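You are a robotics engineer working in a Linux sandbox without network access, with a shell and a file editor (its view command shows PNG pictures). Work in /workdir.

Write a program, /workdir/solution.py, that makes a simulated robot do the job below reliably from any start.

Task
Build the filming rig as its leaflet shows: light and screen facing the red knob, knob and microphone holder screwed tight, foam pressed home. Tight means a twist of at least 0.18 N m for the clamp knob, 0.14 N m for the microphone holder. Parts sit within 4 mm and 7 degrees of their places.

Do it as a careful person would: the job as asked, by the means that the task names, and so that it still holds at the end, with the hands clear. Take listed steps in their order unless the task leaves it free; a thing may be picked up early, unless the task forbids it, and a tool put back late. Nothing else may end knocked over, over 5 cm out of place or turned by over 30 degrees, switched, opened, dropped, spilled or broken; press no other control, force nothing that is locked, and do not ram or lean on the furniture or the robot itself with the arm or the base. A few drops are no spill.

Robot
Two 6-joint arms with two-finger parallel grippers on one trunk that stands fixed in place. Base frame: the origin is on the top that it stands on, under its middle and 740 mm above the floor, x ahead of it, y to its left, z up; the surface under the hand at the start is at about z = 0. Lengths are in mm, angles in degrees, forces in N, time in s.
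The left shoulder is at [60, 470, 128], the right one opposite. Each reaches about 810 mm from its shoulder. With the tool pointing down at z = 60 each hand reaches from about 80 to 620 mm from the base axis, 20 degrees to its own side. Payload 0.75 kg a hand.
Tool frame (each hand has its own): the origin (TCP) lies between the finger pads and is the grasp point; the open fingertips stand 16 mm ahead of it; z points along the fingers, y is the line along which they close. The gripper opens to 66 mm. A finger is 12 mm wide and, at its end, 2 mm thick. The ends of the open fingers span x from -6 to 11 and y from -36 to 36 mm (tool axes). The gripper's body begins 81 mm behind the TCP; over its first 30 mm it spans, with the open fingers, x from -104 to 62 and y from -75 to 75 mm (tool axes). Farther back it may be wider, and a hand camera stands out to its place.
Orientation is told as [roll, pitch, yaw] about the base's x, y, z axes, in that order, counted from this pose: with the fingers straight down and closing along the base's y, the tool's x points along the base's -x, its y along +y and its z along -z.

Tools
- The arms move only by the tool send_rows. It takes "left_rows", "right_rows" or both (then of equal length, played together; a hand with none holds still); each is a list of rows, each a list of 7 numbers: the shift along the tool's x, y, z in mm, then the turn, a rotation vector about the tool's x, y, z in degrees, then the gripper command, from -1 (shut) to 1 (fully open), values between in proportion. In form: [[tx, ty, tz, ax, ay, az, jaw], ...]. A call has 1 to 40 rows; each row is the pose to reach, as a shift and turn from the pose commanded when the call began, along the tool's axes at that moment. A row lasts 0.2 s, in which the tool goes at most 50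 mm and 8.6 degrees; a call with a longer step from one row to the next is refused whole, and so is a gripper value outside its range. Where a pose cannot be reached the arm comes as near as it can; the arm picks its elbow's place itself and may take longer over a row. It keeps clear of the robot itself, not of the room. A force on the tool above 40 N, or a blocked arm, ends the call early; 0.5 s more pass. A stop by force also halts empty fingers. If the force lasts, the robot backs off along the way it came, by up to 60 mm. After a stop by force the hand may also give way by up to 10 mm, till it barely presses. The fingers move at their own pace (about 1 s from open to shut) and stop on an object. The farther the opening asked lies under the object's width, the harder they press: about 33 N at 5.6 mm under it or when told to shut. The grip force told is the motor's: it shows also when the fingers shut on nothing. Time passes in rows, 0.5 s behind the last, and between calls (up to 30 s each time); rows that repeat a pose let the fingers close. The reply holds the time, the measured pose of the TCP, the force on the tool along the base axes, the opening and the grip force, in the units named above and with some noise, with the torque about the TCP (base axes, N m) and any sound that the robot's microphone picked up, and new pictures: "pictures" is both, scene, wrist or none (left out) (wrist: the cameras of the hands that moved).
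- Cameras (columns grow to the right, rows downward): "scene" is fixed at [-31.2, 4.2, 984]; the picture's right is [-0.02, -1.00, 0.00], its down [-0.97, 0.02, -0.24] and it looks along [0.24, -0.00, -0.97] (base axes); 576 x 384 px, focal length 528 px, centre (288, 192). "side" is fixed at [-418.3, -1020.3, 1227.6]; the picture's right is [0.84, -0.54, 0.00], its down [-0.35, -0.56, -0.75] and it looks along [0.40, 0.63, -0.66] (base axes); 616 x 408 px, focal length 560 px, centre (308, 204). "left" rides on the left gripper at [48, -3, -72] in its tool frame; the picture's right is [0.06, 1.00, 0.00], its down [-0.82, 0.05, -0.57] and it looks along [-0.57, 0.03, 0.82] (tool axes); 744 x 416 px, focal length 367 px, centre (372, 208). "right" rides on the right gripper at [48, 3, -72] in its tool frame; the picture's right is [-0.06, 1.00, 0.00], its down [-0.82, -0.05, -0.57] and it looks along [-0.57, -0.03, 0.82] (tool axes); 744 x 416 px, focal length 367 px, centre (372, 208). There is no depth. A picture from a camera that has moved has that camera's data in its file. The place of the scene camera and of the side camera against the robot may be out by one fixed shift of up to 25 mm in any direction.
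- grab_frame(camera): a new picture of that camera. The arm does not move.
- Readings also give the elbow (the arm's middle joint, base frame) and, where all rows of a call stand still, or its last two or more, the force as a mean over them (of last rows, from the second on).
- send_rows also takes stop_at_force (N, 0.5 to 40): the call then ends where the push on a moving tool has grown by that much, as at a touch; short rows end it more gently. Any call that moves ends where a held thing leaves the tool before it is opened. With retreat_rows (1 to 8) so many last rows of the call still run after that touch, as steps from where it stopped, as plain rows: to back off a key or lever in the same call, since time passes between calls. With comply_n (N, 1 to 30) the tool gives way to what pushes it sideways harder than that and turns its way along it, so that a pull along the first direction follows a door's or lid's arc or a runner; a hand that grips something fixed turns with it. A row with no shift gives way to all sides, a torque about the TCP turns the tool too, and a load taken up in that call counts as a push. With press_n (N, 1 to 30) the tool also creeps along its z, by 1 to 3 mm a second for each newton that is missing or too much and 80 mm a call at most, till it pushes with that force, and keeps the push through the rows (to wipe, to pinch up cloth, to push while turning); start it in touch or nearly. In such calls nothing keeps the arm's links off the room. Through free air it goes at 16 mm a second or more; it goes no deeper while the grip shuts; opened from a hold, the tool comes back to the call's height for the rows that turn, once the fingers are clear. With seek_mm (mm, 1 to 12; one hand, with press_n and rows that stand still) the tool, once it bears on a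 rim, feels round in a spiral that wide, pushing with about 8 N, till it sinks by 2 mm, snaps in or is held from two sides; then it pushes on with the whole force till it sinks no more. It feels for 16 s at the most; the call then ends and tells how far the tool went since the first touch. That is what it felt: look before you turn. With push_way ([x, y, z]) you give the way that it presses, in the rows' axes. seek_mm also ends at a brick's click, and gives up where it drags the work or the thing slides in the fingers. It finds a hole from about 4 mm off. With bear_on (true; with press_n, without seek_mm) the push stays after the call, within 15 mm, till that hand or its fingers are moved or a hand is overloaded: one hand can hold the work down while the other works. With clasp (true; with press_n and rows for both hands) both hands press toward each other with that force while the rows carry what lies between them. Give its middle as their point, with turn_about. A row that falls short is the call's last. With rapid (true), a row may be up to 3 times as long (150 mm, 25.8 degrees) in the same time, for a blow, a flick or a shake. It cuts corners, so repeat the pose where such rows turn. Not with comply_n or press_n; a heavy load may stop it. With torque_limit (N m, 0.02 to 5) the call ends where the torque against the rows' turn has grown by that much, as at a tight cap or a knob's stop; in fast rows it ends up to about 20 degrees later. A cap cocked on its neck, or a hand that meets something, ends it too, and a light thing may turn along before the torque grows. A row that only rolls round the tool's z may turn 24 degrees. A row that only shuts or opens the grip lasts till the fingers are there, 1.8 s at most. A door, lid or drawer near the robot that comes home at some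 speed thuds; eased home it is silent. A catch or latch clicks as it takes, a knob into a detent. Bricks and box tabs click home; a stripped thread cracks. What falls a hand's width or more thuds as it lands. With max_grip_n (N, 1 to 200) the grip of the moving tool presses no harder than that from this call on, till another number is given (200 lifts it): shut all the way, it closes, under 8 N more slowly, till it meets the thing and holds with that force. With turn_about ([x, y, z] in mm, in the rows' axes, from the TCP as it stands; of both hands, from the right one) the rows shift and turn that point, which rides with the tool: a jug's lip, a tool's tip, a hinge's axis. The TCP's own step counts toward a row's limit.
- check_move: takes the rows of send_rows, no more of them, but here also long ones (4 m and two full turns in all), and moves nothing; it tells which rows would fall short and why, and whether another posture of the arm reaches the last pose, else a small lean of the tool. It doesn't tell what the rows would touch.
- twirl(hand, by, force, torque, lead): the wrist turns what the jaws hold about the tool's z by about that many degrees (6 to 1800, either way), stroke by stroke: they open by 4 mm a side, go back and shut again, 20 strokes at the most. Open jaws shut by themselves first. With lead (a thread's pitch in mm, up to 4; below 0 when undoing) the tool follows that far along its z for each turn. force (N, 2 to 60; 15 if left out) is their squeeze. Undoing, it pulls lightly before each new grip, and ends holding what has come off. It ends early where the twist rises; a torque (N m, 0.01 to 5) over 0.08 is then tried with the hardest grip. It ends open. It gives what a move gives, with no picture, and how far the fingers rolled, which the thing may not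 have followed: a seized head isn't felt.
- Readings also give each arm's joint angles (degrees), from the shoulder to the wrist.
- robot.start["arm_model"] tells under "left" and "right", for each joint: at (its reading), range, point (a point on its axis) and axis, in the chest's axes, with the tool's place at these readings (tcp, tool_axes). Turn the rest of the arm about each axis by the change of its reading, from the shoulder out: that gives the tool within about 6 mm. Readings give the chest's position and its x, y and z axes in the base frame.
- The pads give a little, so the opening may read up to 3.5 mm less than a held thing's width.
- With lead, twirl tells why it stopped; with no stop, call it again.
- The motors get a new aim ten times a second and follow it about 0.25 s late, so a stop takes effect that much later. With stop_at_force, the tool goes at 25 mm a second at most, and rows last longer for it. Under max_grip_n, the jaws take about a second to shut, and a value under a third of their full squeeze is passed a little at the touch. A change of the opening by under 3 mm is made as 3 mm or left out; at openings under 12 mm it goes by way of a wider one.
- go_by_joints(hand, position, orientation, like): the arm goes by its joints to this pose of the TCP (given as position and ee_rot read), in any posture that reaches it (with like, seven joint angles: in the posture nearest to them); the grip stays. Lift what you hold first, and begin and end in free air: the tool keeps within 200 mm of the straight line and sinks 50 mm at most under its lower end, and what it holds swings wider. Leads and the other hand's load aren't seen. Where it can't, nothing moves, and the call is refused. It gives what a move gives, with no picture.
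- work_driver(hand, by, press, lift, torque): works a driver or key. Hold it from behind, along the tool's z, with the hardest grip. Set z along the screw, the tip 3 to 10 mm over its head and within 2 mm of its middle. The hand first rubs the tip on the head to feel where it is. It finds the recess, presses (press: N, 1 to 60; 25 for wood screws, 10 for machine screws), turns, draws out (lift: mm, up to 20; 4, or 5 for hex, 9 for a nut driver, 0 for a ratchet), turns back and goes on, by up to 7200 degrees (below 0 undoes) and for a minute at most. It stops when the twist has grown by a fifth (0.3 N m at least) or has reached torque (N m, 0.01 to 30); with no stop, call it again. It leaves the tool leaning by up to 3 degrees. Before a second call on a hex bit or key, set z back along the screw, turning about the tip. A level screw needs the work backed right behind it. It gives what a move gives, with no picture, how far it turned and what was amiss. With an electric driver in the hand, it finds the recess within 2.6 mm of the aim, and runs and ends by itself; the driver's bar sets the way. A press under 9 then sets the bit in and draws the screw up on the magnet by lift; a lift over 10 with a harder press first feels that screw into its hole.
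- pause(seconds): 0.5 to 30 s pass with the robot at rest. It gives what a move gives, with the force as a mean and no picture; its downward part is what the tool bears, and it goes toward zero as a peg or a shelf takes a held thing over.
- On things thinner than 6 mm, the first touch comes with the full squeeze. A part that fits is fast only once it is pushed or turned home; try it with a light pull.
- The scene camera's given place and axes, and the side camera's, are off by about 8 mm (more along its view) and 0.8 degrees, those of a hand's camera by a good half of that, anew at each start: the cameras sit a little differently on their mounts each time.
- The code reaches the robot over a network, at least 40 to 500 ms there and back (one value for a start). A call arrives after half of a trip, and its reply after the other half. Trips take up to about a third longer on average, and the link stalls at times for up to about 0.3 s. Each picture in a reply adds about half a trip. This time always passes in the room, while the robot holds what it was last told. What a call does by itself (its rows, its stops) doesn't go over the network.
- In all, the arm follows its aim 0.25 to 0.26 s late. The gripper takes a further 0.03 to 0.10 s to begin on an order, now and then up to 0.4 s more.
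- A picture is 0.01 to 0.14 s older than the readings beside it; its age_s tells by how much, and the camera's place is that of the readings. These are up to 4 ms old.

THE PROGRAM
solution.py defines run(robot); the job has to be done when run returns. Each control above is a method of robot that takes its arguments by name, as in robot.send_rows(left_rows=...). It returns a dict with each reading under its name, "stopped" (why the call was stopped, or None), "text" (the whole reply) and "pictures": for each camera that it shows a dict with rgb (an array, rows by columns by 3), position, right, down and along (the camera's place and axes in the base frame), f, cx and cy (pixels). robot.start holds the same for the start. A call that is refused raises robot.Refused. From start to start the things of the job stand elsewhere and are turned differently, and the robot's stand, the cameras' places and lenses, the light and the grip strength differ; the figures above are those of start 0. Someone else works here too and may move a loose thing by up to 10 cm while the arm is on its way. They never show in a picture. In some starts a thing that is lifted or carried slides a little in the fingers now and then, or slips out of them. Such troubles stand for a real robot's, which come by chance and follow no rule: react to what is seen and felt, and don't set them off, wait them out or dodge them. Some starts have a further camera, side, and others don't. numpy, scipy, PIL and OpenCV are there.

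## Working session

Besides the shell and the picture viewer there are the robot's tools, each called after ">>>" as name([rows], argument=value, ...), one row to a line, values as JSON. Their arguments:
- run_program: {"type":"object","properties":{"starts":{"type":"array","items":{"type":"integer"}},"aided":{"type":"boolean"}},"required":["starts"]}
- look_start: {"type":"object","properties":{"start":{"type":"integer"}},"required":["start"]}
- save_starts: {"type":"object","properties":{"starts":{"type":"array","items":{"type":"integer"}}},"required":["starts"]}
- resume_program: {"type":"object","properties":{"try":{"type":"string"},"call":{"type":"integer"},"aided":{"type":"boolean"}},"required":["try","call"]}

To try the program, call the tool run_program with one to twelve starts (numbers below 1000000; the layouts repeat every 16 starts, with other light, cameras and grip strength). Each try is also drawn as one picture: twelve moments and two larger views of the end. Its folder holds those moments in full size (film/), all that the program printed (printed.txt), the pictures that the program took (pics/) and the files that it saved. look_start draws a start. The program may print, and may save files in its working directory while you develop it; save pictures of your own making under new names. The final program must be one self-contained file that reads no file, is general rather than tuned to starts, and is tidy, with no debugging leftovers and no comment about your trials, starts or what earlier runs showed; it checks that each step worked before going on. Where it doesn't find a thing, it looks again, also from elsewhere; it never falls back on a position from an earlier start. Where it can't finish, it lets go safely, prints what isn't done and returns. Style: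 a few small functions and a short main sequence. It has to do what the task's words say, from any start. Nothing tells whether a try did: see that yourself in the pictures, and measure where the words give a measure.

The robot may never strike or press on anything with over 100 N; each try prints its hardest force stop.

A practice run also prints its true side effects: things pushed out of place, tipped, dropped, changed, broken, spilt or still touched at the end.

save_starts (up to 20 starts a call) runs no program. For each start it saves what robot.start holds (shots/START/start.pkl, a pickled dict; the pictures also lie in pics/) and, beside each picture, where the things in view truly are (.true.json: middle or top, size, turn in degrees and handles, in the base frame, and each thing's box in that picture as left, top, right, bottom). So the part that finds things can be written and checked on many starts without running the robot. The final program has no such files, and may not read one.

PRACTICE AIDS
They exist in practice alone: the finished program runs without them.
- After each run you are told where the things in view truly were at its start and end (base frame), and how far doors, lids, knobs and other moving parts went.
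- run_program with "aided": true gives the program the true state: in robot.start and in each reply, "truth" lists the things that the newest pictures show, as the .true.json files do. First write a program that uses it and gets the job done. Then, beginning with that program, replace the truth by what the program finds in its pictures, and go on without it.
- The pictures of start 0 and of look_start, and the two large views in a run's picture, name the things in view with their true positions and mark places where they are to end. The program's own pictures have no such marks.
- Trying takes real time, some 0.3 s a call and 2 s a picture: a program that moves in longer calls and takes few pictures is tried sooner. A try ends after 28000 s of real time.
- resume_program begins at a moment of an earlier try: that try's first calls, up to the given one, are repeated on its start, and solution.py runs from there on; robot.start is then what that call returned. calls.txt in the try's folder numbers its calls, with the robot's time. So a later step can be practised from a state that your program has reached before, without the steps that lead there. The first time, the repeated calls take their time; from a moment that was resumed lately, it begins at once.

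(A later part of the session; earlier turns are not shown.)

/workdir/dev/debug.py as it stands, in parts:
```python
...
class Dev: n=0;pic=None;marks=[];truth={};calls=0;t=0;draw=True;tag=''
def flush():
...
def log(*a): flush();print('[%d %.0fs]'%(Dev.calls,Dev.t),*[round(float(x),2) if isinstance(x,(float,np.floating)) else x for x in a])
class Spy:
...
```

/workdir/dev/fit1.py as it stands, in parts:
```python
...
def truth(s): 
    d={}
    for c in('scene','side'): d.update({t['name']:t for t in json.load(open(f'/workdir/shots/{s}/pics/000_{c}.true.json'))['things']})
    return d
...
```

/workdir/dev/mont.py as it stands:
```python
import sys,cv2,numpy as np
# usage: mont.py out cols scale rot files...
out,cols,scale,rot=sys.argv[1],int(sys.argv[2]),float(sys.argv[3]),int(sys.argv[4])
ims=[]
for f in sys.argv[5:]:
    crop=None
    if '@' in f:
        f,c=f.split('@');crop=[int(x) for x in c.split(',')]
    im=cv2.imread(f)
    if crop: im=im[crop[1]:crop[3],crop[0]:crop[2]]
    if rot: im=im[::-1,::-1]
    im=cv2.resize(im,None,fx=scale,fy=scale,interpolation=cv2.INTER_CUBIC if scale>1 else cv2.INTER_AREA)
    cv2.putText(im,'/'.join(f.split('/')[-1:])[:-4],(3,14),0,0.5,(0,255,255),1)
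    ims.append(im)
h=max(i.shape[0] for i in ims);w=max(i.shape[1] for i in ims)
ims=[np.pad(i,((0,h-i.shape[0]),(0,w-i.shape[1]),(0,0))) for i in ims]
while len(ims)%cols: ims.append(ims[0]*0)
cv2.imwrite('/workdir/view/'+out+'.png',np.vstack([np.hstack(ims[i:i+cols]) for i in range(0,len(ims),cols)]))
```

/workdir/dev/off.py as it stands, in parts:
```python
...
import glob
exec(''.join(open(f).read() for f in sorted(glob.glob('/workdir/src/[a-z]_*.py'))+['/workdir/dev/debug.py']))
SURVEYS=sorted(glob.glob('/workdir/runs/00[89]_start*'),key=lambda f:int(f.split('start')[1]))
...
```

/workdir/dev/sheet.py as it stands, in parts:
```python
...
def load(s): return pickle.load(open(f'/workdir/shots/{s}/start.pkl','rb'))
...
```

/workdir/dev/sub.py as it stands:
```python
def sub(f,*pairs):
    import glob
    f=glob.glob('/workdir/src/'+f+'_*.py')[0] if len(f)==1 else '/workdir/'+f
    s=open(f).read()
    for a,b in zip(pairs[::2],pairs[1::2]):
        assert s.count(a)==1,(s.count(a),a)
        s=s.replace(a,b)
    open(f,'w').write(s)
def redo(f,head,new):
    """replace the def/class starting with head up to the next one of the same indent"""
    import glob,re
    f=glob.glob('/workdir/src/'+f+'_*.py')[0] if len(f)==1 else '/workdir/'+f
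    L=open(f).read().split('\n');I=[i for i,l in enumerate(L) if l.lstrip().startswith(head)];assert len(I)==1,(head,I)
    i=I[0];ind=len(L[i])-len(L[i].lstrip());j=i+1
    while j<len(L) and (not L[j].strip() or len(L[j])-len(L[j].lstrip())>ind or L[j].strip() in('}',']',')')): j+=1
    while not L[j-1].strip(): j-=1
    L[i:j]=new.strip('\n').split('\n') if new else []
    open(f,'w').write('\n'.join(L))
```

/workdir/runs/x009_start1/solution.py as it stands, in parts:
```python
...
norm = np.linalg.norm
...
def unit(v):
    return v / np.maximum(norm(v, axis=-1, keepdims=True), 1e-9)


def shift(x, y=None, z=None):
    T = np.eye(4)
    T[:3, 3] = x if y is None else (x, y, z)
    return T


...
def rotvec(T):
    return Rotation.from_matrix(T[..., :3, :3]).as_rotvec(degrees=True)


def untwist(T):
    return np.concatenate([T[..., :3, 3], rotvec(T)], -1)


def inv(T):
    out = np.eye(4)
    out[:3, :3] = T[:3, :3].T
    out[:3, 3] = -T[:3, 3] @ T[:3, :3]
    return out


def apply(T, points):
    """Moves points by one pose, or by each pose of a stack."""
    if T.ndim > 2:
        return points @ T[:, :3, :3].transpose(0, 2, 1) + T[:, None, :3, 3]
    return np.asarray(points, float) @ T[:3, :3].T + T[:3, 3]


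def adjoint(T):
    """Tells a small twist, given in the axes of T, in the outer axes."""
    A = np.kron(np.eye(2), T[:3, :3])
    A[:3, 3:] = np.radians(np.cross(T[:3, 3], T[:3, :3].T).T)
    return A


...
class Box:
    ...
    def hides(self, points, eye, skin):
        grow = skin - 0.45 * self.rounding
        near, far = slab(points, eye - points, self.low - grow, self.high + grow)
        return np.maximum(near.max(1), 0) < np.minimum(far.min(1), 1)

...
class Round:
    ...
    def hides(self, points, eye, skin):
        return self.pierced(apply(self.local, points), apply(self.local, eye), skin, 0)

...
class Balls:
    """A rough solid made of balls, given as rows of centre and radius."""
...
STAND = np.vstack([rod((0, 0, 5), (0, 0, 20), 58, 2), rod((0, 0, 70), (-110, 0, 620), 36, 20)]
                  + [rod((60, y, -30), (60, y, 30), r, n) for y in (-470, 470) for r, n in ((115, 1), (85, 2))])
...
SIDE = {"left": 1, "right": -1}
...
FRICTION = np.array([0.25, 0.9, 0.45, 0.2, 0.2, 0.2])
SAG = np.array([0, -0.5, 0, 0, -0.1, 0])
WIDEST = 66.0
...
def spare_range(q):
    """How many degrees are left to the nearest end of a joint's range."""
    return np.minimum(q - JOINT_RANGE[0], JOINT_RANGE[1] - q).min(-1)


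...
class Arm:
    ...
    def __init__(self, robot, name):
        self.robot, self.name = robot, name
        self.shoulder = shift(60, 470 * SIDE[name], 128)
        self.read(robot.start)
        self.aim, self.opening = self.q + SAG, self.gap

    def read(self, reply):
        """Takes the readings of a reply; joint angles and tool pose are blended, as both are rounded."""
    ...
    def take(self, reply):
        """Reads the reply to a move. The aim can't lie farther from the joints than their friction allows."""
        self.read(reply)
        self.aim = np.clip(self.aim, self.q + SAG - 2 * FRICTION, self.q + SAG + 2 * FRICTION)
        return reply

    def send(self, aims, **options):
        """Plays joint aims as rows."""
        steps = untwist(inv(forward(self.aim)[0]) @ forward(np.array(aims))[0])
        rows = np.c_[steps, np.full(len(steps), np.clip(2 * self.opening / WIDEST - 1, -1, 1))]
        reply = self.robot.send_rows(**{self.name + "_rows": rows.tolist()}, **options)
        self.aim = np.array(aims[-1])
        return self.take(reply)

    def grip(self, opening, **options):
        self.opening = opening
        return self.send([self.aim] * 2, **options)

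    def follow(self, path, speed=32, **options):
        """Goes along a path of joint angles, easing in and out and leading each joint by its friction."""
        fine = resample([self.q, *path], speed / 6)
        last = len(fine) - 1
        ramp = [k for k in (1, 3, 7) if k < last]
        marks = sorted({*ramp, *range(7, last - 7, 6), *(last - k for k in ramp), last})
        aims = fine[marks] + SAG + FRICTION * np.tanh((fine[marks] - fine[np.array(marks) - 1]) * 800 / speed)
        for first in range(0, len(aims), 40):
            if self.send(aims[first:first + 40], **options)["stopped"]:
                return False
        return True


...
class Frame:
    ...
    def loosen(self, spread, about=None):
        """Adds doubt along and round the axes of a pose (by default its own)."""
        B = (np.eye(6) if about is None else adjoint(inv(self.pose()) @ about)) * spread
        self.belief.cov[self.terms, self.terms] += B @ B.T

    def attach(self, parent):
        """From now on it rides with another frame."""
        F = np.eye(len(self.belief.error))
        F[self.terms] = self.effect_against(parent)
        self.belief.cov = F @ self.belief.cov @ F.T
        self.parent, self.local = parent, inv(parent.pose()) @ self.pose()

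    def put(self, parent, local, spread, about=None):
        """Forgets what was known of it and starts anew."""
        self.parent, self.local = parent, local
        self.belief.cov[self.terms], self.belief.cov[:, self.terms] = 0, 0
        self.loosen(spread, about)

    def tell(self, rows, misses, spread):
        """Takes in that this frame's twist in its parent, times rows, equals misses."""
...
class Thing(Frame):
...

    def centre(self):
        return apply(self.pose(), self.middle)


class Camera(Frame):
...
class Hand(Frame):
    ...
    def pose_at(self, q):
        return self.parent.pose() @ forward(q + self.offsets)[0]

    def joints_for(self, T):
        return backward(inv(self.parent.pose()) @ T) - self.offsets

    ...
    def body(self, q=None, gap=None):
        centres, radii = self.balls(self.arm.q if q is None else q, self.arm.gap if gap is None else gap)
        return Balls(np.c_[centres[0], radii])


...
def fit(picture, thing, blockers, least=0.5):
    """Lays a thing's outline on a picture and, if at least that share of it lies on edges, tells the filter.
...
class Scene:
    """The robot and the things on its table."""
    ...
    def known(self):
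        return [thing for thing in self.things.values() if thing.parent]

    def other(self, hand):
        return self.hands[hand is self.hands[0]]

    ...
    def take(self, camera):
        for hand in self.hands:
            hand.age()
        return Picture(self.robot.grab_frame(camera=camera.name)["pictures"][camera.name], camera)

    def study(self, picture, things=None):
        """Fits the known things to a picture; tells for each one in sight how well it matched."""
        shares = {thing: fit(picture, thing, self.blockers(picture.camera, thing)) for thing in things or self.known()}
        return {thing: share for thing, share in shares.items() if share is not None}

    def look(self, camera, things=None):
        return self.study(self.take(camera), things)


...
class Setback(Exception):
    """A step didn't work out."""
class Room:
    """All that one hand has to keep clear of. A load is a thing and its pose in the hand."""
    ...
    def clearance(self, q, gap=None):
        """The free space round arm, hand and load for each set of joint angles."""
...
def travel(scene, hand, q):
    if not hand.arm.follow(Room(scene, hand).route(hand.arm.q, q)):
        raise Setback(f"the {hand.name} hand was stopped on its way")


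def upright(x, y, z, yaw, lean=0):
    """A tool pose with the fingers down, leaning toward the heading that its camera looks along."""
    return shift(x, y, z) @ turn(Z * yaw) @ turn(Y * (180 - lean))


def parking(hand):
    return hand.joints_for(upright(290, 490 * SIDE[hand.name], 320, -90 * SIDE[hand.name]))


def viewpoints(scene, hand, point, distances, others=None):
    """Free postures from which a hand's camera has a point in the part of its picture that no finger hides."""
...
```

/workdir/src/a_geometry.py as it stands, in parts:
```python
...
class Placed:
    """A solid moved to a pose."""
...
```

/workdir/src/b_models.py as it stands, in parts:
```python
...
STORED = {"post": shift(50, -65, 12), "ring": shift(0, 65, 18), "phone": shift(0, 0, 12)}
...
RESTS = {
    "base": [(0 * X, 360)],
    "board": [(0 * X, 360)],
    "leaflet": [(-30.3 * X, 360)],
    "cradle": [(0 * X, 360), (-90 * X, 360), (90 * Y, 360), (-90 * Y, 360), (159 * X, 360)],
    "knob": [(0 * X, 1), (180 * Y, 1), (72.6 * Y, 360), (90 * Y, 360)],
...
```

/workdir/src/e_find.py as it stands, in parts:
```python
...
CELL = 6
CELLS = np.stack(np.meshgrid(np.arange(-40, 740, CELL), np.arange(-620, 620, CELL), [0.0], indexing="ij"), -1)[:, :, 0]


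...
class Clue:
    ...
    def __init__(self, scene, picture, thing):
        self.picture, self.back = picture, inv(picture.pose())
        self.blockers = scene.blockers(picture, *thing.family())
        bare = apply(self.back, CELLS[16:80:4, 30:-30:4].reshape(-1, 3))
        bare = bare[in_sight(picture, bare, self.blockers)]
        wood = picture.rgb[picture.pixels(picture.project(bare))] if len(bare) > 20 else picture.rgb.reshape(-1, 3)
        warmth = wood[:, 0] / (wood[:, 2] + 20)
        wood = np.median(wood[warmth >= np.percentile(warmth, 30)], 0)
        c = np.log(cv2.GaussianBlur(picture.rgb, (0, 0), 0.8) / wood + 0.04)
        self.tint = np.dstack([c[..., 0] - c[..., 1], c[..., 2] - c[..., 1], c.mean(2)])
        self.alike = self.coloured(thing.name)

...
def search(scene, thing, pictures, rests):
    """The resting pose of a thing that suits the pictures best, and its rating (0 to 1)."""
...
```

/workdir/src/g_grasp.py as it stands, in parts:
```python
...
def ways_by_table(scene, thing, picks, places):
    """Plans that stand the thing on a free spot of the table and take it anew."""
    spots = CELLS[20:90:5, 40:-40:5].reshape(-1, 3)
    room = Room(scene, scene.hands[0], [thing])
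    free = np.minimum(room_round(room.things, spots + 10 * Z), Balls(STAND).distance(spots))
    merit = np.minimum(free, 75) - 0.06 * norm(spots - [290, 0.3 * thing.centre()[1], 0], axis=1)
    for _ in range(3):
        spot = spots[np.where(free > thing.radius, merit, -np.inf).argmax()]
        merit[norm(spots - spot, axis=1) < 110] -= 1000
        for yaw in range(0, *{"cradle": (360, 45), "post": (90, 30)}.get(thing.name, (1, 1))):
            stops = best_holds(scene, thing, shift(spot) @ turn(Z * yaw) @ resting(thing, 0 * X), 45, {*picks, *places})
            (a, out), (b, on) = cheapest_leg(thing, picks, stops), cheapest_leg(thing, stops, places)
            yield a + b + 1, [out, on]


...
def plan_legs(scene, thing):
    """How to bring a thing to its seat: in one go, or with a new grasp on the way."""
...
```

```bash
cd /workdir && python - <<'E'
import sys;sys.path.insert(0,'dev')
from sub import *
sub('d','''    def put(self, parent''','''    def rebase(self, T):
        """Moves the frame's axes by T while the thing itself stays."""
        F = np.eye(len(self.belief.error))
        F[self.terms, self.terms] = adjoint(inv(T))
        self.local, self.belief.cov = self.local @ T, F @ self.belief.cov @ F.T

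    def put(self, parent''','''+ 5


    def centre''','''+ 5

    def centre''')
sub('c','''for first in range(0, len(aims), 40):
            if self.send(aims[first:first + 40]''','''for k in range(0, len(aims), 40):
            if self.send(aims[k:k + 40]''')
E
cat > src/h_look.py <<'E'
# ---------------------------------------------------------------- looking round

ROUND = [(280, 270, -90, 0), (150, 160, -10, 0), (370, 190, -170, -10), (270, -20, 90, -28), (330, 240, -110, 22),
         (200, 380, 0, 0)]
LOOSE = ("foam", "knob", "cradle", "microphone", "holder")


def park(scene, hand):
    if np.abs(hand.arm.q - parking(hand)).max() > 6:
        travel(scene, hand, parking(hand))


def wake(scene):
    """Takes the hands out of the way and learns from the fingers how their cameras sit."""
    for hand in scene.hands:
        hand.arm.follow([hand.arm.q + [0, -12, 0, 0, 8, 0], parking(hand)])
        for opening in (20, WIDEST):
            hand.arm.grip(opening)
            fit(scene.take(hand.camera), hand, [], 0.4)


def landmarks(scene):
    return [thing for thing in scene.known() if thing.name in ("base", "board")]


def look_round(scene):
    """Pictures of the whole table from both hands."""
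    pictures = []
    for hand in scene.hands:
        park(scene, scene.other(hand))
        for x, y, yaw, lean in ROUND:
            q = hand.joints_for(upright(x, y * SIDE[hand.name], 320, yaw * SIDE[hand.name], lean))
            if spare_range(q) > 0 and Room(scene, hand).clearance(q) > 25:
                travel(scene, hand, q)
                pictures.append(scene.take(hand.camera))
                scene.study(pictures[-1])
        park(scene, hand)
    return pictures


def find(scene, thing, pictures, rests, least=0.45):
    """Searches the pictures for a thing and, if it shows well enough, takes it to be there."""
    thing.parent = None
    rating, pose = search(scene, thing, pictures, rests)
    log("find", thing.name, rating, pose[:3, 3], rotvec(pose))  # DEV
    if rating > least:
        thing.put(scene.table, pose, (3, 3, 0.2, 0, 0, 3), shift(apply(pose, thing.middle)))
    return rating > least


def take_stock(scene):
    things = scene.things
    for name, pose in STORED.items():
        things[name].put(things["board"], pose, (0.5, 0.5, 0.3, 1, 1, 1))
    pictures = [scene.take(camera) for camera in scene.cameras]
    for name in "base", "board":
        if find(scene, things[name], pictures[:1], RESTS[name], 0.3):
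            things[name].put(scene.table, things[name].local, (60, 60, 0, 0, 0, 6))
    for picture in pictures:
        scene.study(picture, landmarks(scene))
    pictures += look_round(scene)
    for name in ("leaflet", *LOOSE):
        find(scene, things[name], pictures, RESTS[name][:2 if name in ("holder", "microphone") else 1])


def watch(scene, hand, thing, point, postures):
    """Takes the idle hand to where its camera sees the lower end of the other hand's load, and what is under it."""
    worker = scene.other(hand)
    bodies = [worker.body(q, WIDEST) for q in postures]
    probes = point + np.array(list(itertools.product((-14, 0, 14), (-14, 0, 14), (-12, 0, 12))))
    own_view = unit(point - worker.camera.pose()[:3, 3])
    solids = [Placed(solid, other.pose()) for other in scene.known() if other is not thing for solid in other.solids]
    views = []
    for q in viewpoints(scene, hand, point, (170, 220, 290), bodies):
        eye = (hand.pose_at(q) @ hand.camera.local)[:3, 3]
        hidden = np.any([solid.hides(probes, eye, 0) for solid in [*solids, worker.body(), Balls(STAND)]], 0).mean()
        view = unit(point - eye)
        merit = (1 - hidden) ** 2 * (norm(view[:2]) + norm(np.cross(view, own_view))) / (norm(point - eye) + 100)
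        views.append((merit * (1 - np.abs(q - hand.arm.q).max() / 900), q))
    for merit, q in sorted(views, key=first)[:-4:-1]:
        try:
            travel(scene, hand, q)
            return True
        except Setback:
            continue
    return False


E
cat > src/i_handle.py <<'E'
# ---------------------------------------------------------------- handling

def settle(hand, goal, point, way, within):
    """Comes at a tool pose again and again from the same side, till a point of the tool is on its line."""
    arm, q = hand.arm, hand.joints_for(goal)
    back = hand.joints_for(shift(-8 * way) @ goal) - q
    back += np.sign(back) * [1, 2, 1.3, 1.1, 1.1, 1]
    aim = q + (arm.aim - arm.q if arm.settled else SAG - FRICTION * np.sign(back))
    for k, gain in enumerate((1, 1, 0.7, 0.5, 0.5, 0.5, 0.4, 0.4, 0.4, 0.4)):
        if arm.send([aim + back * share for share in (0.7, 1, 1, 0.5, 0.2, 0.07, 0, 0)])["stopped"]:
            raise Setback(f"the {hand.name} hand was stopped")
        miss = apply(hand.pose(), point) - apply(goal, point)
        log("  settle", miss, arm.q - q)  # DEV
        if norm(np.cross(miss, way)) < within * (1 + 0.1 * k) and abs(miss @ way) < 3:
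            break
        aim = aim + gain * (q - arm.q)
    arm.settled = True


def slide(hand, move, step=4.0, **options):
    """Shifts the tool in a straight line, keeping the lead that its aim has now."""
    arm, start = hand.arm, hand.pose()
    shares = np.linspace(0, 1, min(int(norm(move) / step) + 2, 39))[1:]
    q = hand.joints_for(np.array([shift(share * move) @ start for share in (*shares, 1)]))
    return arm.send(arm.aim + q - arm.q, **options)


def take_hold(hand, thing, grasp):
    """Shuts the fingers on a thing, which centres it between them."""
    hand.arm.grip(0)
    log("gripped", thing.name, hand.arm.gap, grasp.width, hand.arm.reply[hand.name + "_grip_force"])  # DEV
    thing.attach(hand)
    thing.loosen((1, 5, 1, 5, 3, 5), hand.pose())
    points = apply(grasp.pose, [(0, 0, 8), (30, 0, 8), (0, 0, 38)])
    closing = thing.local[1, :3]
    thing.tell(np.c_[np.tile(closing, (3, 1)), np.radians(np.cross(points, closing))],
               -apply(thing.local, points)[:, 1], (0.4, 0.7, 0.7))


def pick(scene, hand, thing, grasp):
    arm = hand.arm
    park(scene, scene.other(hand))
    arm.opening = min(grasp.width + 14, WIDEST)
    travel(scene, hand, hand.joints_for(thing.pose() @ grasp.pose @ shift(-BACK_OFF * Z)))
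    if thing.parent is scene.table:
        thing.loosen((4, 4, 0, 0, 0, 4), shift(thing.centre()))
    if scene.look(hand.camera).get(thing, 0) < 0.5:
        raise Setback(f"the {thing.name} isn't where it was")
    way = (thing.pose() @ grasp.pose)[:3, 2]
    arm.follow([hand.joints_for(thing.pose() @ grasp.pose @ shift(-36 * Z))])
    scene.look(hand.camera)
    settle(hand, thing.pose() @ grasp.pose @ shift(-24 * Z), 0 * Z, way, 1.0)
    slide(hand, (thing.pose() @ grasp.pose)[:3, 3] - hand.pose()[:3, 3])
    log("at grasp", untwist(inv(thing.pose() @ grasp.pose) @ hand.pose()), arm.force)  # DEV
    take_hold(hand, thing, grasp)
    arm.follow([hand.joints_for(shift(h * Z) @ hand.pose()) for h in (15, 30, 45)], 10)
    thing.loosen((1, 0.2, 1, 0.5, 3, 0.5), hand.pose())
    scene.look(hand.camera)
    log("lifted", untwist(thing.local @ grasp.pose), arm.gap, arm.force)  # DEV


def press(hand, force, **options):
    arm = hand.arm
    reply = arm.send([arm.aim] * 6, press_n=force, push_way=(-hand.pose()[2, :3]).tolist(), **options)
    log("press", reply["text"][:600])  # DEV
    return reply


def hover(scene, hand, thing, target, height):
    """Brings the load over its place; target gives that place as it is known now."""
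    helper = scene.other(hand)

    def goal(rise):
        return shift(rise * Z) @ target() @ inv(thing.local)

    travel(scene, hand, hand.joints_for(goal(height + 20)))
    thing.loosen((1, 0.2, 1, 0.5, 3, 0.5), hand.pose())
    scene.look(hand.camera)
    postures = hand.joints_for(np.array([goal(height + 30), goal(0), goal(0) @ shift(-BACK_OFF * Z)]))
    watched = watch(scene, helper, thing, apply(target(), height * Z), postures)
    for _ in range(2):
        if watched:
            scene.look(helper.camera)
        log("in hand", untwist(thing.local))  # DEV
        settle(hand, goal(height + 6), thing.local[:3, 3], -Z, 0.5)
        scene.look(hand.camera)
    if watched:
        scene.look(helper.camera)
    log("hover", untwist(inv(target()) @ thing.pose()))  # DEV


def let_go(scene, hand, thing, parent):
    hand.arm.grip(min(hand.arm.gap + 14, WIDEST))
    thing.attach(parent)
    thing.loosen((1, 1, 2, 2, 2, 2))
    hand.arm.follow([hand.joints_for(hand.pose() @ shift(-share * BACK_OFF * Z)) for share in (0.3, 0.6, 1)], 16)


E
python - <<'E'
import sys;sys.path.insert(0,'/workdir/dev')
from sub import *
sub('c','self.aim, self.opening = self.q + SAG, self.gap','self.aim, self.opening, self.settled = self.q + SAG, self.gap, False',
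'''        self.aim = np.array(aims[-1])
''','''        self.aim, self.settled = np.array(aims[-1]), False
''')
E
cat >> dev/debug.py <<'E'
def checkpoint(scene,label,extra=None):
    B=scene.table.belief;F=B.frames
    D=dict(cov=B.cov,frames=[(F.index(f.parent) if f.parent else None,f.local,{k:v for k,v in f.__dict__.items() if k in('offsets','seen_at','done','grasp_')}) for f in F],arms=[(h.arm.aim,h.arm.opening,h.arm.settled) for h in scene.hands],label=label,extra=extra)
    o=scene.robot.pause(seconds=0.5);D['key']=(o['t'],o['left_position'],o['right_position'])
    for h in scene.hands: h.arm.read(o)
    D['calls']=Dev.calls;D['n']=Dev.n
    pickle.dump(D,open('ck_%d.pkl'%Dev.calls,'wb'));log('CHECKPOINT',label)
def restore(scene):
    import glob
    o=scene.robot.start
    if o['t']==0: return None
    for f in sorted(glob.glob('/workdir/runs/*/ck_*.pkl'),key=os.path.getmtime)[::-1]:
        D=pickle.load(open(f,'rb'))
        if abs(D['key'][0]-o['t'])<1.5 and norm(np.r_[D['key'][1],D['key'][2]]-np.r_[o['left_position'],o['right_position']])<2: break
    else: raise Exception('no checkpoint %s'%o['t'])
    B=scene.table.belief;F=B.frames;B.cov=D['cov']
    for fr,(p,l,x) in zip(F,D['frames']): fr.parent=None if p is None else F[p];fr.local=l;fr.__dict__.update(x)
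    for h,a in zip(scene.hands,D['arms']): h.arm.aim,h.arm.opening,h.arm.settled=a
    Dev.calls=D['calls'];Dev.n=D['n'];log('RESTORED',f,D['label']);return D
def errors(scene):
    out=[]
    for t in scene.known():
        if t.name in Dev.truth and t.name!='leaflet': out.append('%s %s'%(t.name[:4],(t.centre()-Dev.truth[t.name]['centre']).round(0)))
    log('errors',*out)
E
cat > dev/r1.py <<'E'
def run(robot):
    robot=Spy(robot);scene=Scene(robot)
    try:
        D=restore(scene)
        if not D:
            wake(scene);take_stock(scene);errors(scene)
        base=scene.things['base']
        for name,(seat,depth) in SEATS.items():
            thing=scene.things[name]
            if thing.parent is base: continue
            checkpoint(scene,name)
            for leg in plan_legs(scene,thing)[:1]:
                hand=leg.hand;log(hand.name,untwist(leg.grasp.pose))
                thing.rebase(inv(thing.pose())@leg.start);end=inv(base.pose())@leg.end
                pick(scene,hand,thing,leg.grasp)
                target=lambda:base.pose()@end
                hover(scene,hand,thing,target,depth)
                for k in range(3):
                    slide(hand,-Z*(depth+7)/3,2);log('down',untwist(inv(target())@thing.pose()),hand.arm.force)
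                press(hand,5);log('pressed',untwist(inv(target())@thing.pose()),hand.arm.force)
                scene.look(scene.other(hand).camera)
                let_go(scene,hand,thing,base)
                for h in scene.hands: scene.look(h.camera)
                log('placed',untwist(inv(target())@thing.pose()));errors(scene)
            break
    except Exception: flush();traceback.print_exc(file=__import__('sys').stdout)
    flush();print(time.process_time());print(' '*3000)
E
cat > dev/mk.sh <<'E'
#!/bin/bash
cd /workdir && cat src/[a-z]_*.py dev/debug.py dev/$1.py > solution.py && python -m py_compile solution.py && echo built
E
chmod +x dev/mk.sh; dev/mk.sh r1
```

```text
built
```

>>> run_program(starts=[0], aided=true)

```text
start 0: the program ran to its end; ended at 126 s after 43 calls; force stops 0; side effects: none; picture: runs/010_start0/film.png
truly, at the start (base frame, mm): filming rig base middle [272.0, -69.0, 22.0], turned 179.0 degrees; square post middle [181.0, 113.0, 60.0], turned -56.0 degrees; ring light middle [261.0, 227.0, 104.0], turned -56.0 degrees; phone cradle middle [43.0, -121.0, 17.0], turned -34.0 degrees; phone middle [208.0, 191.0, 47.0], turned -56.0 degrees; microphone middle [277.0, 94.0, 45.0], turned -21.0 degrees; clamp knob middle [281.0, -249.0, 13.0], turned 106.0 degrees; microphone holder middle [147.0, -244.0, 14.0], turned -112.0 degrees; foam cover middle [369.0, -291.0, 21.0], turned -9.0 degrees; leaflet middle [525.0, -94.0, 133.0], turned -89.0 degrees; parts board middle [208.0, 191.0, 20.0], turned -56.0 degrees
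truly, at the end (base frame, mm): filming rig base middle [272.0, -69.0, 22.0], turned 179.0 degrees; square post middle [181.0, 113.0, 60.0], turned -56.0 degrees; ring light middle [261.0, 227.0, 104.0], turned -56.0 degrees; phone cradle middle [-19.0, -155.0, 17.0], turned -34.0 degrees; phone middle [208.0, 191.0, 47.0], turned -56.0 degrees; microphone middle [277.0, 94.0, 45.0], turned -21.0 degrees; clamp knob middle [281.0, -249.0, 13.0], turned 106.0 degrees; microphone holder middle [147.0, -244.0, 14.0], turned -112.0 degrees; foam cover middle [369.0, -291.0, 21.0], turned -9.0 degrees; parts board middle [208.0, 191.0, 20.0], turned -56.0 degrees; label feeder middle [160.0, 808.0, 38.0], turned -90.0 degrees; leaflet middle [525.0, -94.0, 133.0], turned -89.0 degrees
```

```bash
cd /workdir && cut -c1-260 runs/010_start0/printed.txt | grep -v '^ *$' | grep -v spot; head -50 runs/010_start0/calls.txt | cut -c1-150 | tail -8
```

```text
  pic 1 left left 1.00/275
  pic 2 left left 0.98/240
  pic 3 right righ 1.00/261
  pic 4 right righ 0.98/233
[12 18s] find base 0.55 [268.87 -59.87   0.  ] [  0.    0.  177.6]
[12 18s] find board 0.5 [206.   207.33   0.  ] [  0.     0.   -55.44]
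  pic 5 scene base 0.95/236 boar 0.90/199
  pic 6 side base 0.86/139 boar 0.89/103
  pic 7 left base 0.95/291 boar 0.89/192 post 0.96/67 ring 0.96/458 phon 0.95/66
  pic 8 left base 0.93/116 boar 0.97/201 post 0.86/76 ring 0.93/413 phon 1.00/85
  pic 9 left base 0.94/115 boar 0.85/212 post 0.99/60 ring 0.98/388 phon 1.00/42
  pic 10 left base 0.96/374 boar 0.88/244 post 0.96/52 ring 0.99/91 phon 0.98/42
  pic 11 left base 0.96/301 boar 0.89/70 post 1.00/67 ring 0.89/126
  pic 12 left base 0.92/21 boar 0.95/106 ring 0.97/153 phon 0.99/36
  pic 13 right base 0.83/336 boar 0.85/196 post 0.82/48 ring 0.88/123 phon 0.93/47
  pic 14 right base 0.86/349 boar 0.92/107 post 0.89/57 phon 0.84/16
  pic 15 right base 0.86/299
  pic 16 right base 0.84/370 boar 0.86/200 post 0.84/70 phon 0.90/31
  pic 17 right base 0.86/324 boar 0.88/186 post 0.79/48 ring 0.89/248 phon 0.82/46
  pic 18 right base 0.83/178
[40 110s] find leaflet 0.85 [424.96 -92.03   1.12] [-23.89  23.5  -86.78]
[40 110s] find foam 0.82 [ 364.92 -290.      0.  ] [0. 0. 0.]
[40 110s] find knob 0.77 [ 276.83 -247.4     0.  ] [0. 0. 0.]
[40 110s] find cradle 0.6 [  26.03 -138.44    0.  ] [  0.    0.  -33.6]
[40 110s] find microphone 0.72 [272.    95.88   0.  ] [0. 0. 0.]
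[40 110s] find holder 0.53 [ 132.74 -273.07   11.77] [-51.51  74.45  55.24]
[40 110s] errors base [-5.  2. -0.] boar [-6.  2.  0.] post [-5.  2. -1.] ring [-5.  3. -1.] phon [-6.  2. -0.] crad [-4.  1.  0.] knob [-4.  2.  0.] hold [-3.  1.  0.] micr [-5.  2. -1.] foam [-4.  1.  0.]
[41 120s] CHECKPOINT cradle
[41 120s] plan cradle 9 21 [2.67]
[41 120s] right [  3.   59.6  29.5   0.  180.    0. ]
  pic 19 right base 0.93/67 crad 0.07/394
Traceback (most recent call last):
  File "solution.py", line 1522, in run
    pick(scene,hand,thing,leg.grasp)
    ~~~~^^^^^^^^^^^^^^^^^^^^^^^^^^^^
  File "solution.py", line 1389, in pick
    raise Setback(f"the {thing.name} isn't where it was")
<run_path>.Setback: the cradle isn't where it was
15.104224193
36 99.9 s send_rows
37 99.9 s grab_frame
38 105.4 s send_rows
39 105.5 s grab_frame
40 110.3 s send_rows
41 119.9 s pause
42 125.8 s send_rows
43 125.9 s grab_frame
```

```bash
cd /workdir && python - <<'E'
import sys;sys.path.insert(0,'dev')
from sub import *
sub('e','''CELLS = np.stack(np.meshgrid(np.arange(-40, 740, CELL), np.arange(-620, 620, CELL), [0.0], indexing="ij"), -1)[:, :, 0]
''','''CELLS = np.stack(np.meshgrid(np.arange(-160, 740, CELL), np.arange(-620, 620, CELL), [0.0], indexing="ij"), -1)[:, :, 0]
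MIDFIELD = CELLS[36:104:4, 30:-30:4].reshape(-1, 3)
''','CELLS[16:80:4, 30:-30:4].reshape(-1, 3)','MIDFIELD')
sub('g','''    spots = CELLS[20:90:5, 40:-40:5].reshape(-1, 3)
    room = Room(scene, scene.hands[0], [thing])
''','''    spots, room = MIDFIELD, Room(scene, scene.hands[0], [thing])
''')
sub('h','''def take_stock''','''def look_about(scene, point):
    """Pictures of one place, from sides as different as the hands can reach."""
    pictures = []
    for hand in scene.hands:
        park(scene, scene.other(hand))
        postures = viewpoints(scene, hand, point, (300, 380))
        eyes = (hand.pose_at(postures) @ hand.camera.local)[:, :3, 3] if len(postures) else np.zeros((0, 3))
        novelty = np.where(eyes[:, 2] > 270, 1000 - norm(eyes - point, axis=1), 0)
        for _ in range(3):
            if novelty.max(initial=0) > 90:
                travel(scene, hand, postures[novelty.argmax()])
                pictures.append(scene.take(hand.camera))
                scene.study(pictures[-1])
                novelty = np.minimum(novelty, norm(eyes - eyes[novelty.argmax()], axis=1))
        park(scene, hand)
    return pictures


def find_again(scene, thing):
    """Looks for a thing that isn't where it was: first round that place, then everywhere."""
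    last, thing.parent = thing.centre() * [1, 1, 0], None
    pictures = look_about(scene, last) + [scene.take(camera) for camera in scene.cameras]
    if not find(scene, thing, pictures, RESTS[thing.name]):
        find(scene, thing, pictures + look_round(scene), RESTS[thing.name], 0.38)


def take_stock''')
sub('dev/r1.py','''            for leg in plan_legs(scene,thing)[:1]:
                hand=leg.hand;log(hand.name,untwist(leg.grasp.pose))
                thing.rebase(inv(thing.pose())@leg.start);end=inv(base.pose())@leg.end
                pick(scene,hand,thing,leg.grasp)
''','''            for _ in range(3):
                leg=plan_legs(scene,thing)[0]
                hand=leg.hand;log(hand.name,untwist(leg.grasp.pose))
                thing.rebase(inv(thing.pose())@leg.start);end=inv(base.pose())@leg.end
                try: pick(scene,hand,thing,leg.grasp)
                except Setback as e: log(e);find_again(scene,thing);continue
''','''errors(scene)
            break''','''errors(scene);break
            break''')
E
dev/mk.sh r1; cat > dev/pr.sh <<'E'
#!/bin/bash
# pr.sh RUN [from-pattern]
cut -c1-${W:-260} /workdir/runs/$1/printed.txt | grep -v '^ *$' | grep -v ' spot ' | if [ -n "$2" ]; then sed -n "/$2/,\$p"; else cat; fi
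E
chmod +x dev/pr.sh
```

```text
built
```

>>> resume_program(try="010_start0", call=41, aided=true)

```text
start 0: the program ran to its end; ended at 121 s after 1 calls; force stops 0; side effects: none; picture: runs/011_start0/film.png
truly, at the start (base frame, mm): filming rig base middle [272.0, -69.0, 22.0], turned 179.0 degrees; square post middle [181.0, 113.0, 60.0], turned -56.0 degrees; ring light middle [261.0, 227.0, 104.0], turned -56.0 degrees; phone cradle middle [43.0, -121.0, 17.0], turned -34.0 degrees; phone middle [208.0, 191.0, 47.0], turned -56.0 degrees; microphone middle [277.0, 94.0, 45.0], turned -21.0 degrees; clamp knob middle [281.0, -249.0, 13.0], turned 106.0 degrees; microphone holder middle [147.0, -244.0, 14.0], turned -112.0 degrees; foam cover middle [369.0, -291.0, 21.0], turned -9.0 degrees; leaflet middle [525.0, -94.0, 133.0], turned -89.0 degrees; parts board middle [208.0, 191.0, 20.0], turned -56.0 degrees
truly, at the end (base frame, mm): filming rig base middle [272.0, -69.0, 22.0], turned 179.0 degrees; square post middle [181.0, 113.0, 60.0], turned -56.0 degrees; ring light middle [261.0, 227.0, 104.0], turned -56.0 degrees; phone cradle middle [43.0, -121.0, 17.0], turned -34.0 degrees; phone middle [208.0, 191.0, 47.0], turned -56.0 degrees; microphone middle [277.0, 94.0, 45.0], turned -21.0 degrees; clamp knob middle [281.0, -249.0, 13.0], turned 106.0 degrees; microphone holder middle [147.0, -244.0, 14.0], turned -112.0 degrees; foam cover middle [369.0, -291.0, 21.0], turned -9.0 degrees; parts board middle [208.0, 191.0, 20.0], turned -56.0 degrees; label feeder middle [160.0, 808.0, 38.0], turned -90.0 degrees
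```

```bash
cd /workdir && dev/pr.sh 011_start0; cat runs/011_start0/calls.txt | tail -3
```

```text
[41 120s] RESTORED /workdir/runs/010_start0/ck_41.pkl cradle
[42 121s] CHECKPOINT cradle
[42 121s] plan cradle 1 0 [inf inf inf inf inf inf inf inf inf inf inf inf inf inf inf inf inf inf inf inf inf inf inf inf inf]
Traceback (most recent call last):
  File "solution.py", line 1546, in run
    leg=plan_legs(scene,thing)[0]
        ~~~~~~~~~^^^^^^^^^^^^^
  File "solution.py", line 1250, in plan_legs
    raise Setback(f"no hand can bring the {thing.name} to its place")
<run_path>.Setback: no hand can bring the cradle to its place
0.625511233
40 110.3 s send_rows
41 119.9 s pause
42 121.0 s pause
```

```bash
cd /workdir && python - <<'E'
import sys;sys.path.insert(0,'dev')
from sub import *
sub('dev/debug.py','''def restore(scene):
    import glob
    o=scene.robot.start
    if o['t']==0: return None
''','''def restore(robot):
    import glob
    o=robot.start
    if o['t']==0: return Scene(robot),None
''','''    B=scene.table.belief;F=B.frames;B.cov=D['cov']
''','''    o['pictures']={n:dict(position=0*X,right=X,down=Y,along=Z) for n in ('scene','side')[:len(D['frames'])-18]};scene=Scene(robot)
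    B=scene.table.belief;F=B.frames;B.cov=D['cov'];assert len(F)==len(D['frames'])
''',"D['label']);return D","D['label']);return scene,D")
sub('dev/r1.py',";scene=Scene(robot)","","D=restore(scene)","scene,D=restore(robot)")
E
rm -rf runs/011_start0/ck*; dev/mk.sh r1
```

```text
built
```

>>> resume_program(try="010_start0", call=41, aided=true)

```text
start 0: the program ran to its end; ended at 218 s after 26 calls; force stops 0; side effects: none; picture: runs/012_start0/film.png
truly, at the start (base frame, mm): filming rig base middle [272.0, -69.0, 22.0], turned 179.0 degrees; square post middle [181.0, 113.0, 60.0], turned -56.0 degrees; ring light middle [261.0, 227.0, 104.0], turned -56.0 degrees; phone cradle middle [43.0, -121.0, 17.0], turned -34.0 degrees; phone middle [208.0, 191.0, 47.0], turned -56.0 degrees; microphone middle [277.0, 94.0, 45.0], turned -21.0 degrees; clamp knob middle [281.0, -249.0, 13.0], turned 106.0 degrees; microphone holder middle [147.0, -244.0, 14.0], turned -112.0 degrees; foam cover middle [369.0, -291.0, 21.0], turned -9.0 degrees; leaflet middle [525.0, -94.0, 133.0], turned -89.0 degrees; parts board middle [208.0, 191.0, 20.0], turned -56.0 degrees
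truly, at the end (base frame, mm): filming rig base middle [272.0, -69.0, 22.0], turned 179.0 degrees; square post middle [181.0, 113.0, 60.0], turned -56.0 degrees; ring light middle [261.0, 227.0, 104.0], turned -56.0 degrees; phone cradle middle [-19.0, -155.0, 17.0], turned -34.0 degrees; phone middle [208.0, 191.0, 47.0], turned -56.0 degrees; microphone middle [277.0, 94.0, 45.0], turned -21.0 degrees; clamp knob middle [281.0, -249.0, 13.0], turned 106.0 degrees; microphone holder middle [147.0, -244.0, 14.0], turned -112.0 degrees; foam cover middle [369.0, -291.0, 21.0], turned -9.0 degrees; parts board middle [208.0, 191.0, 20.0], turned -56.0 degrees
```

```bash
cd /workdir && W=700 dev/pr.sh 012_start0
```

```text
[41 120s] RESTORED /workdir/runs/010_start0/ck_41.pkl cradle
[42 121s] CHECKPOINT cradle
[42 121s] plan cradle 9 21 [2.67]
[42 121s] right [  3.   59.6  29.5   0.  180.    0. ]
  pic 19 right base 0.93/68 crad 0.04/247
[44 127s] the cradle isn't where it was
  pic 20 left base 0.91/113 boar 1.00/16 hold 0.97/23
  pic 21 left base 1.00/64 boar 1.00/26 knob 1.00/45 hold 0.97/69 foam 1.00/17
  pic 22 left base 0.98/232 boar 0.97/70 post 0.94/25 hold 1.00/18
  pic 23 right base 1.00/16 boar 1.00/14
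  pic 24 right base 0.86/213 leaf 1.00/29
  pic 25 right base 0.83/330 leaf 1.00/18
[62 184s] find cradle 0.64 [ -37.24 -174.27    0.  ] [  0.    0.  -33.6]
[62 184s] plan cradle 9 21 [2.61]
[62 184s] right [  3.   59.6  29.5   0.  180.    0. ]
  pic 28 right crad 0.49/475 hold 0.83/99
[64 205s] the cradle isn't where it was
  pic 29 left base 1.00/49
Traceback (most recent call last):
  File "solution.py", line 1550, in run
    try: pick(scene,hand,thing,leg.grasp)
         ~~~~^^^^^^^^^^^^^^^^^^^^^^^^^^^^
  File "solution.py", line 1415, in pick
    raise Setback(f"the {thing.name} isn't where it was")
<run_path>.Setback: the cradle isn't where it was
During handling of the above exception, another exception occurred:
Traceback (most recent call last):
  File "solution.py", line 1551, in run
    except Setback as e: log(e);find_again(scene,thing);continue
                                ~~~~~~~~~~^^^^^^^^^^^^^
  File "solution.py", line 1325, in find_again
    pictures = look_about(scene, last) + [scene.take(camera) for camera in scene.cameras]
               ~~~~~~~~~~^^^^^^^^^^^^^
  File "solution.py", line 1314, in look_about
    travel(scene, hand, postures[novelty.argmax()])
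    ~~~~~~^^^^^^^^^^^^^^^^^^^^^^^^^^^^^^^^^^^^^^^^^
  File "solution.py", line 1053, in travel
    if not hand.arm.follow(Room(scene, hand).route(hand.arm.q, q)):
                           ~~~~~~~~~~~~~~~~~~~~~~~^^^^^^^^^^^^^^^
  File "solution.py", line 1049, in route
    raise Setback(f"the {self.hand.name} hand has no free way")
<run_path>.Setback: the left hand has no free way
31.808476354
```

View /workdir/runs/012_start0/v028.jpg

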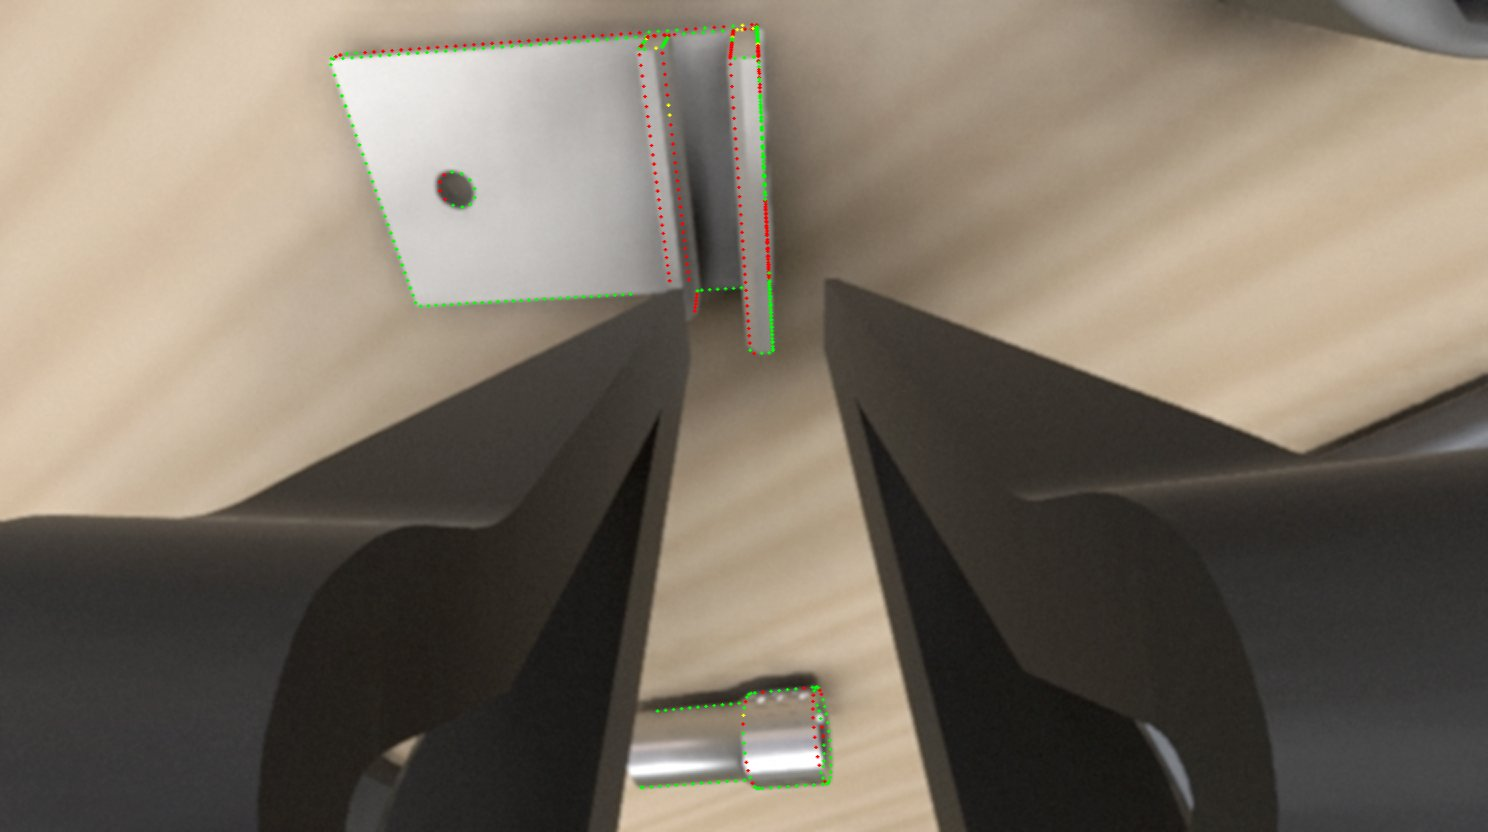

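```bash
cd /workdir && ls runs/012_start0/pics | tail -8; python dev/mont.py a 1 5 0 $(ls runs/012_start0/pics/*right.png | tail -1)@150,0,430,200
```

```text
082_scene.json
082_scene.png
083_side.json
083_side.png
086_right.json
086_right.png
090_left.json
090_left.png
```

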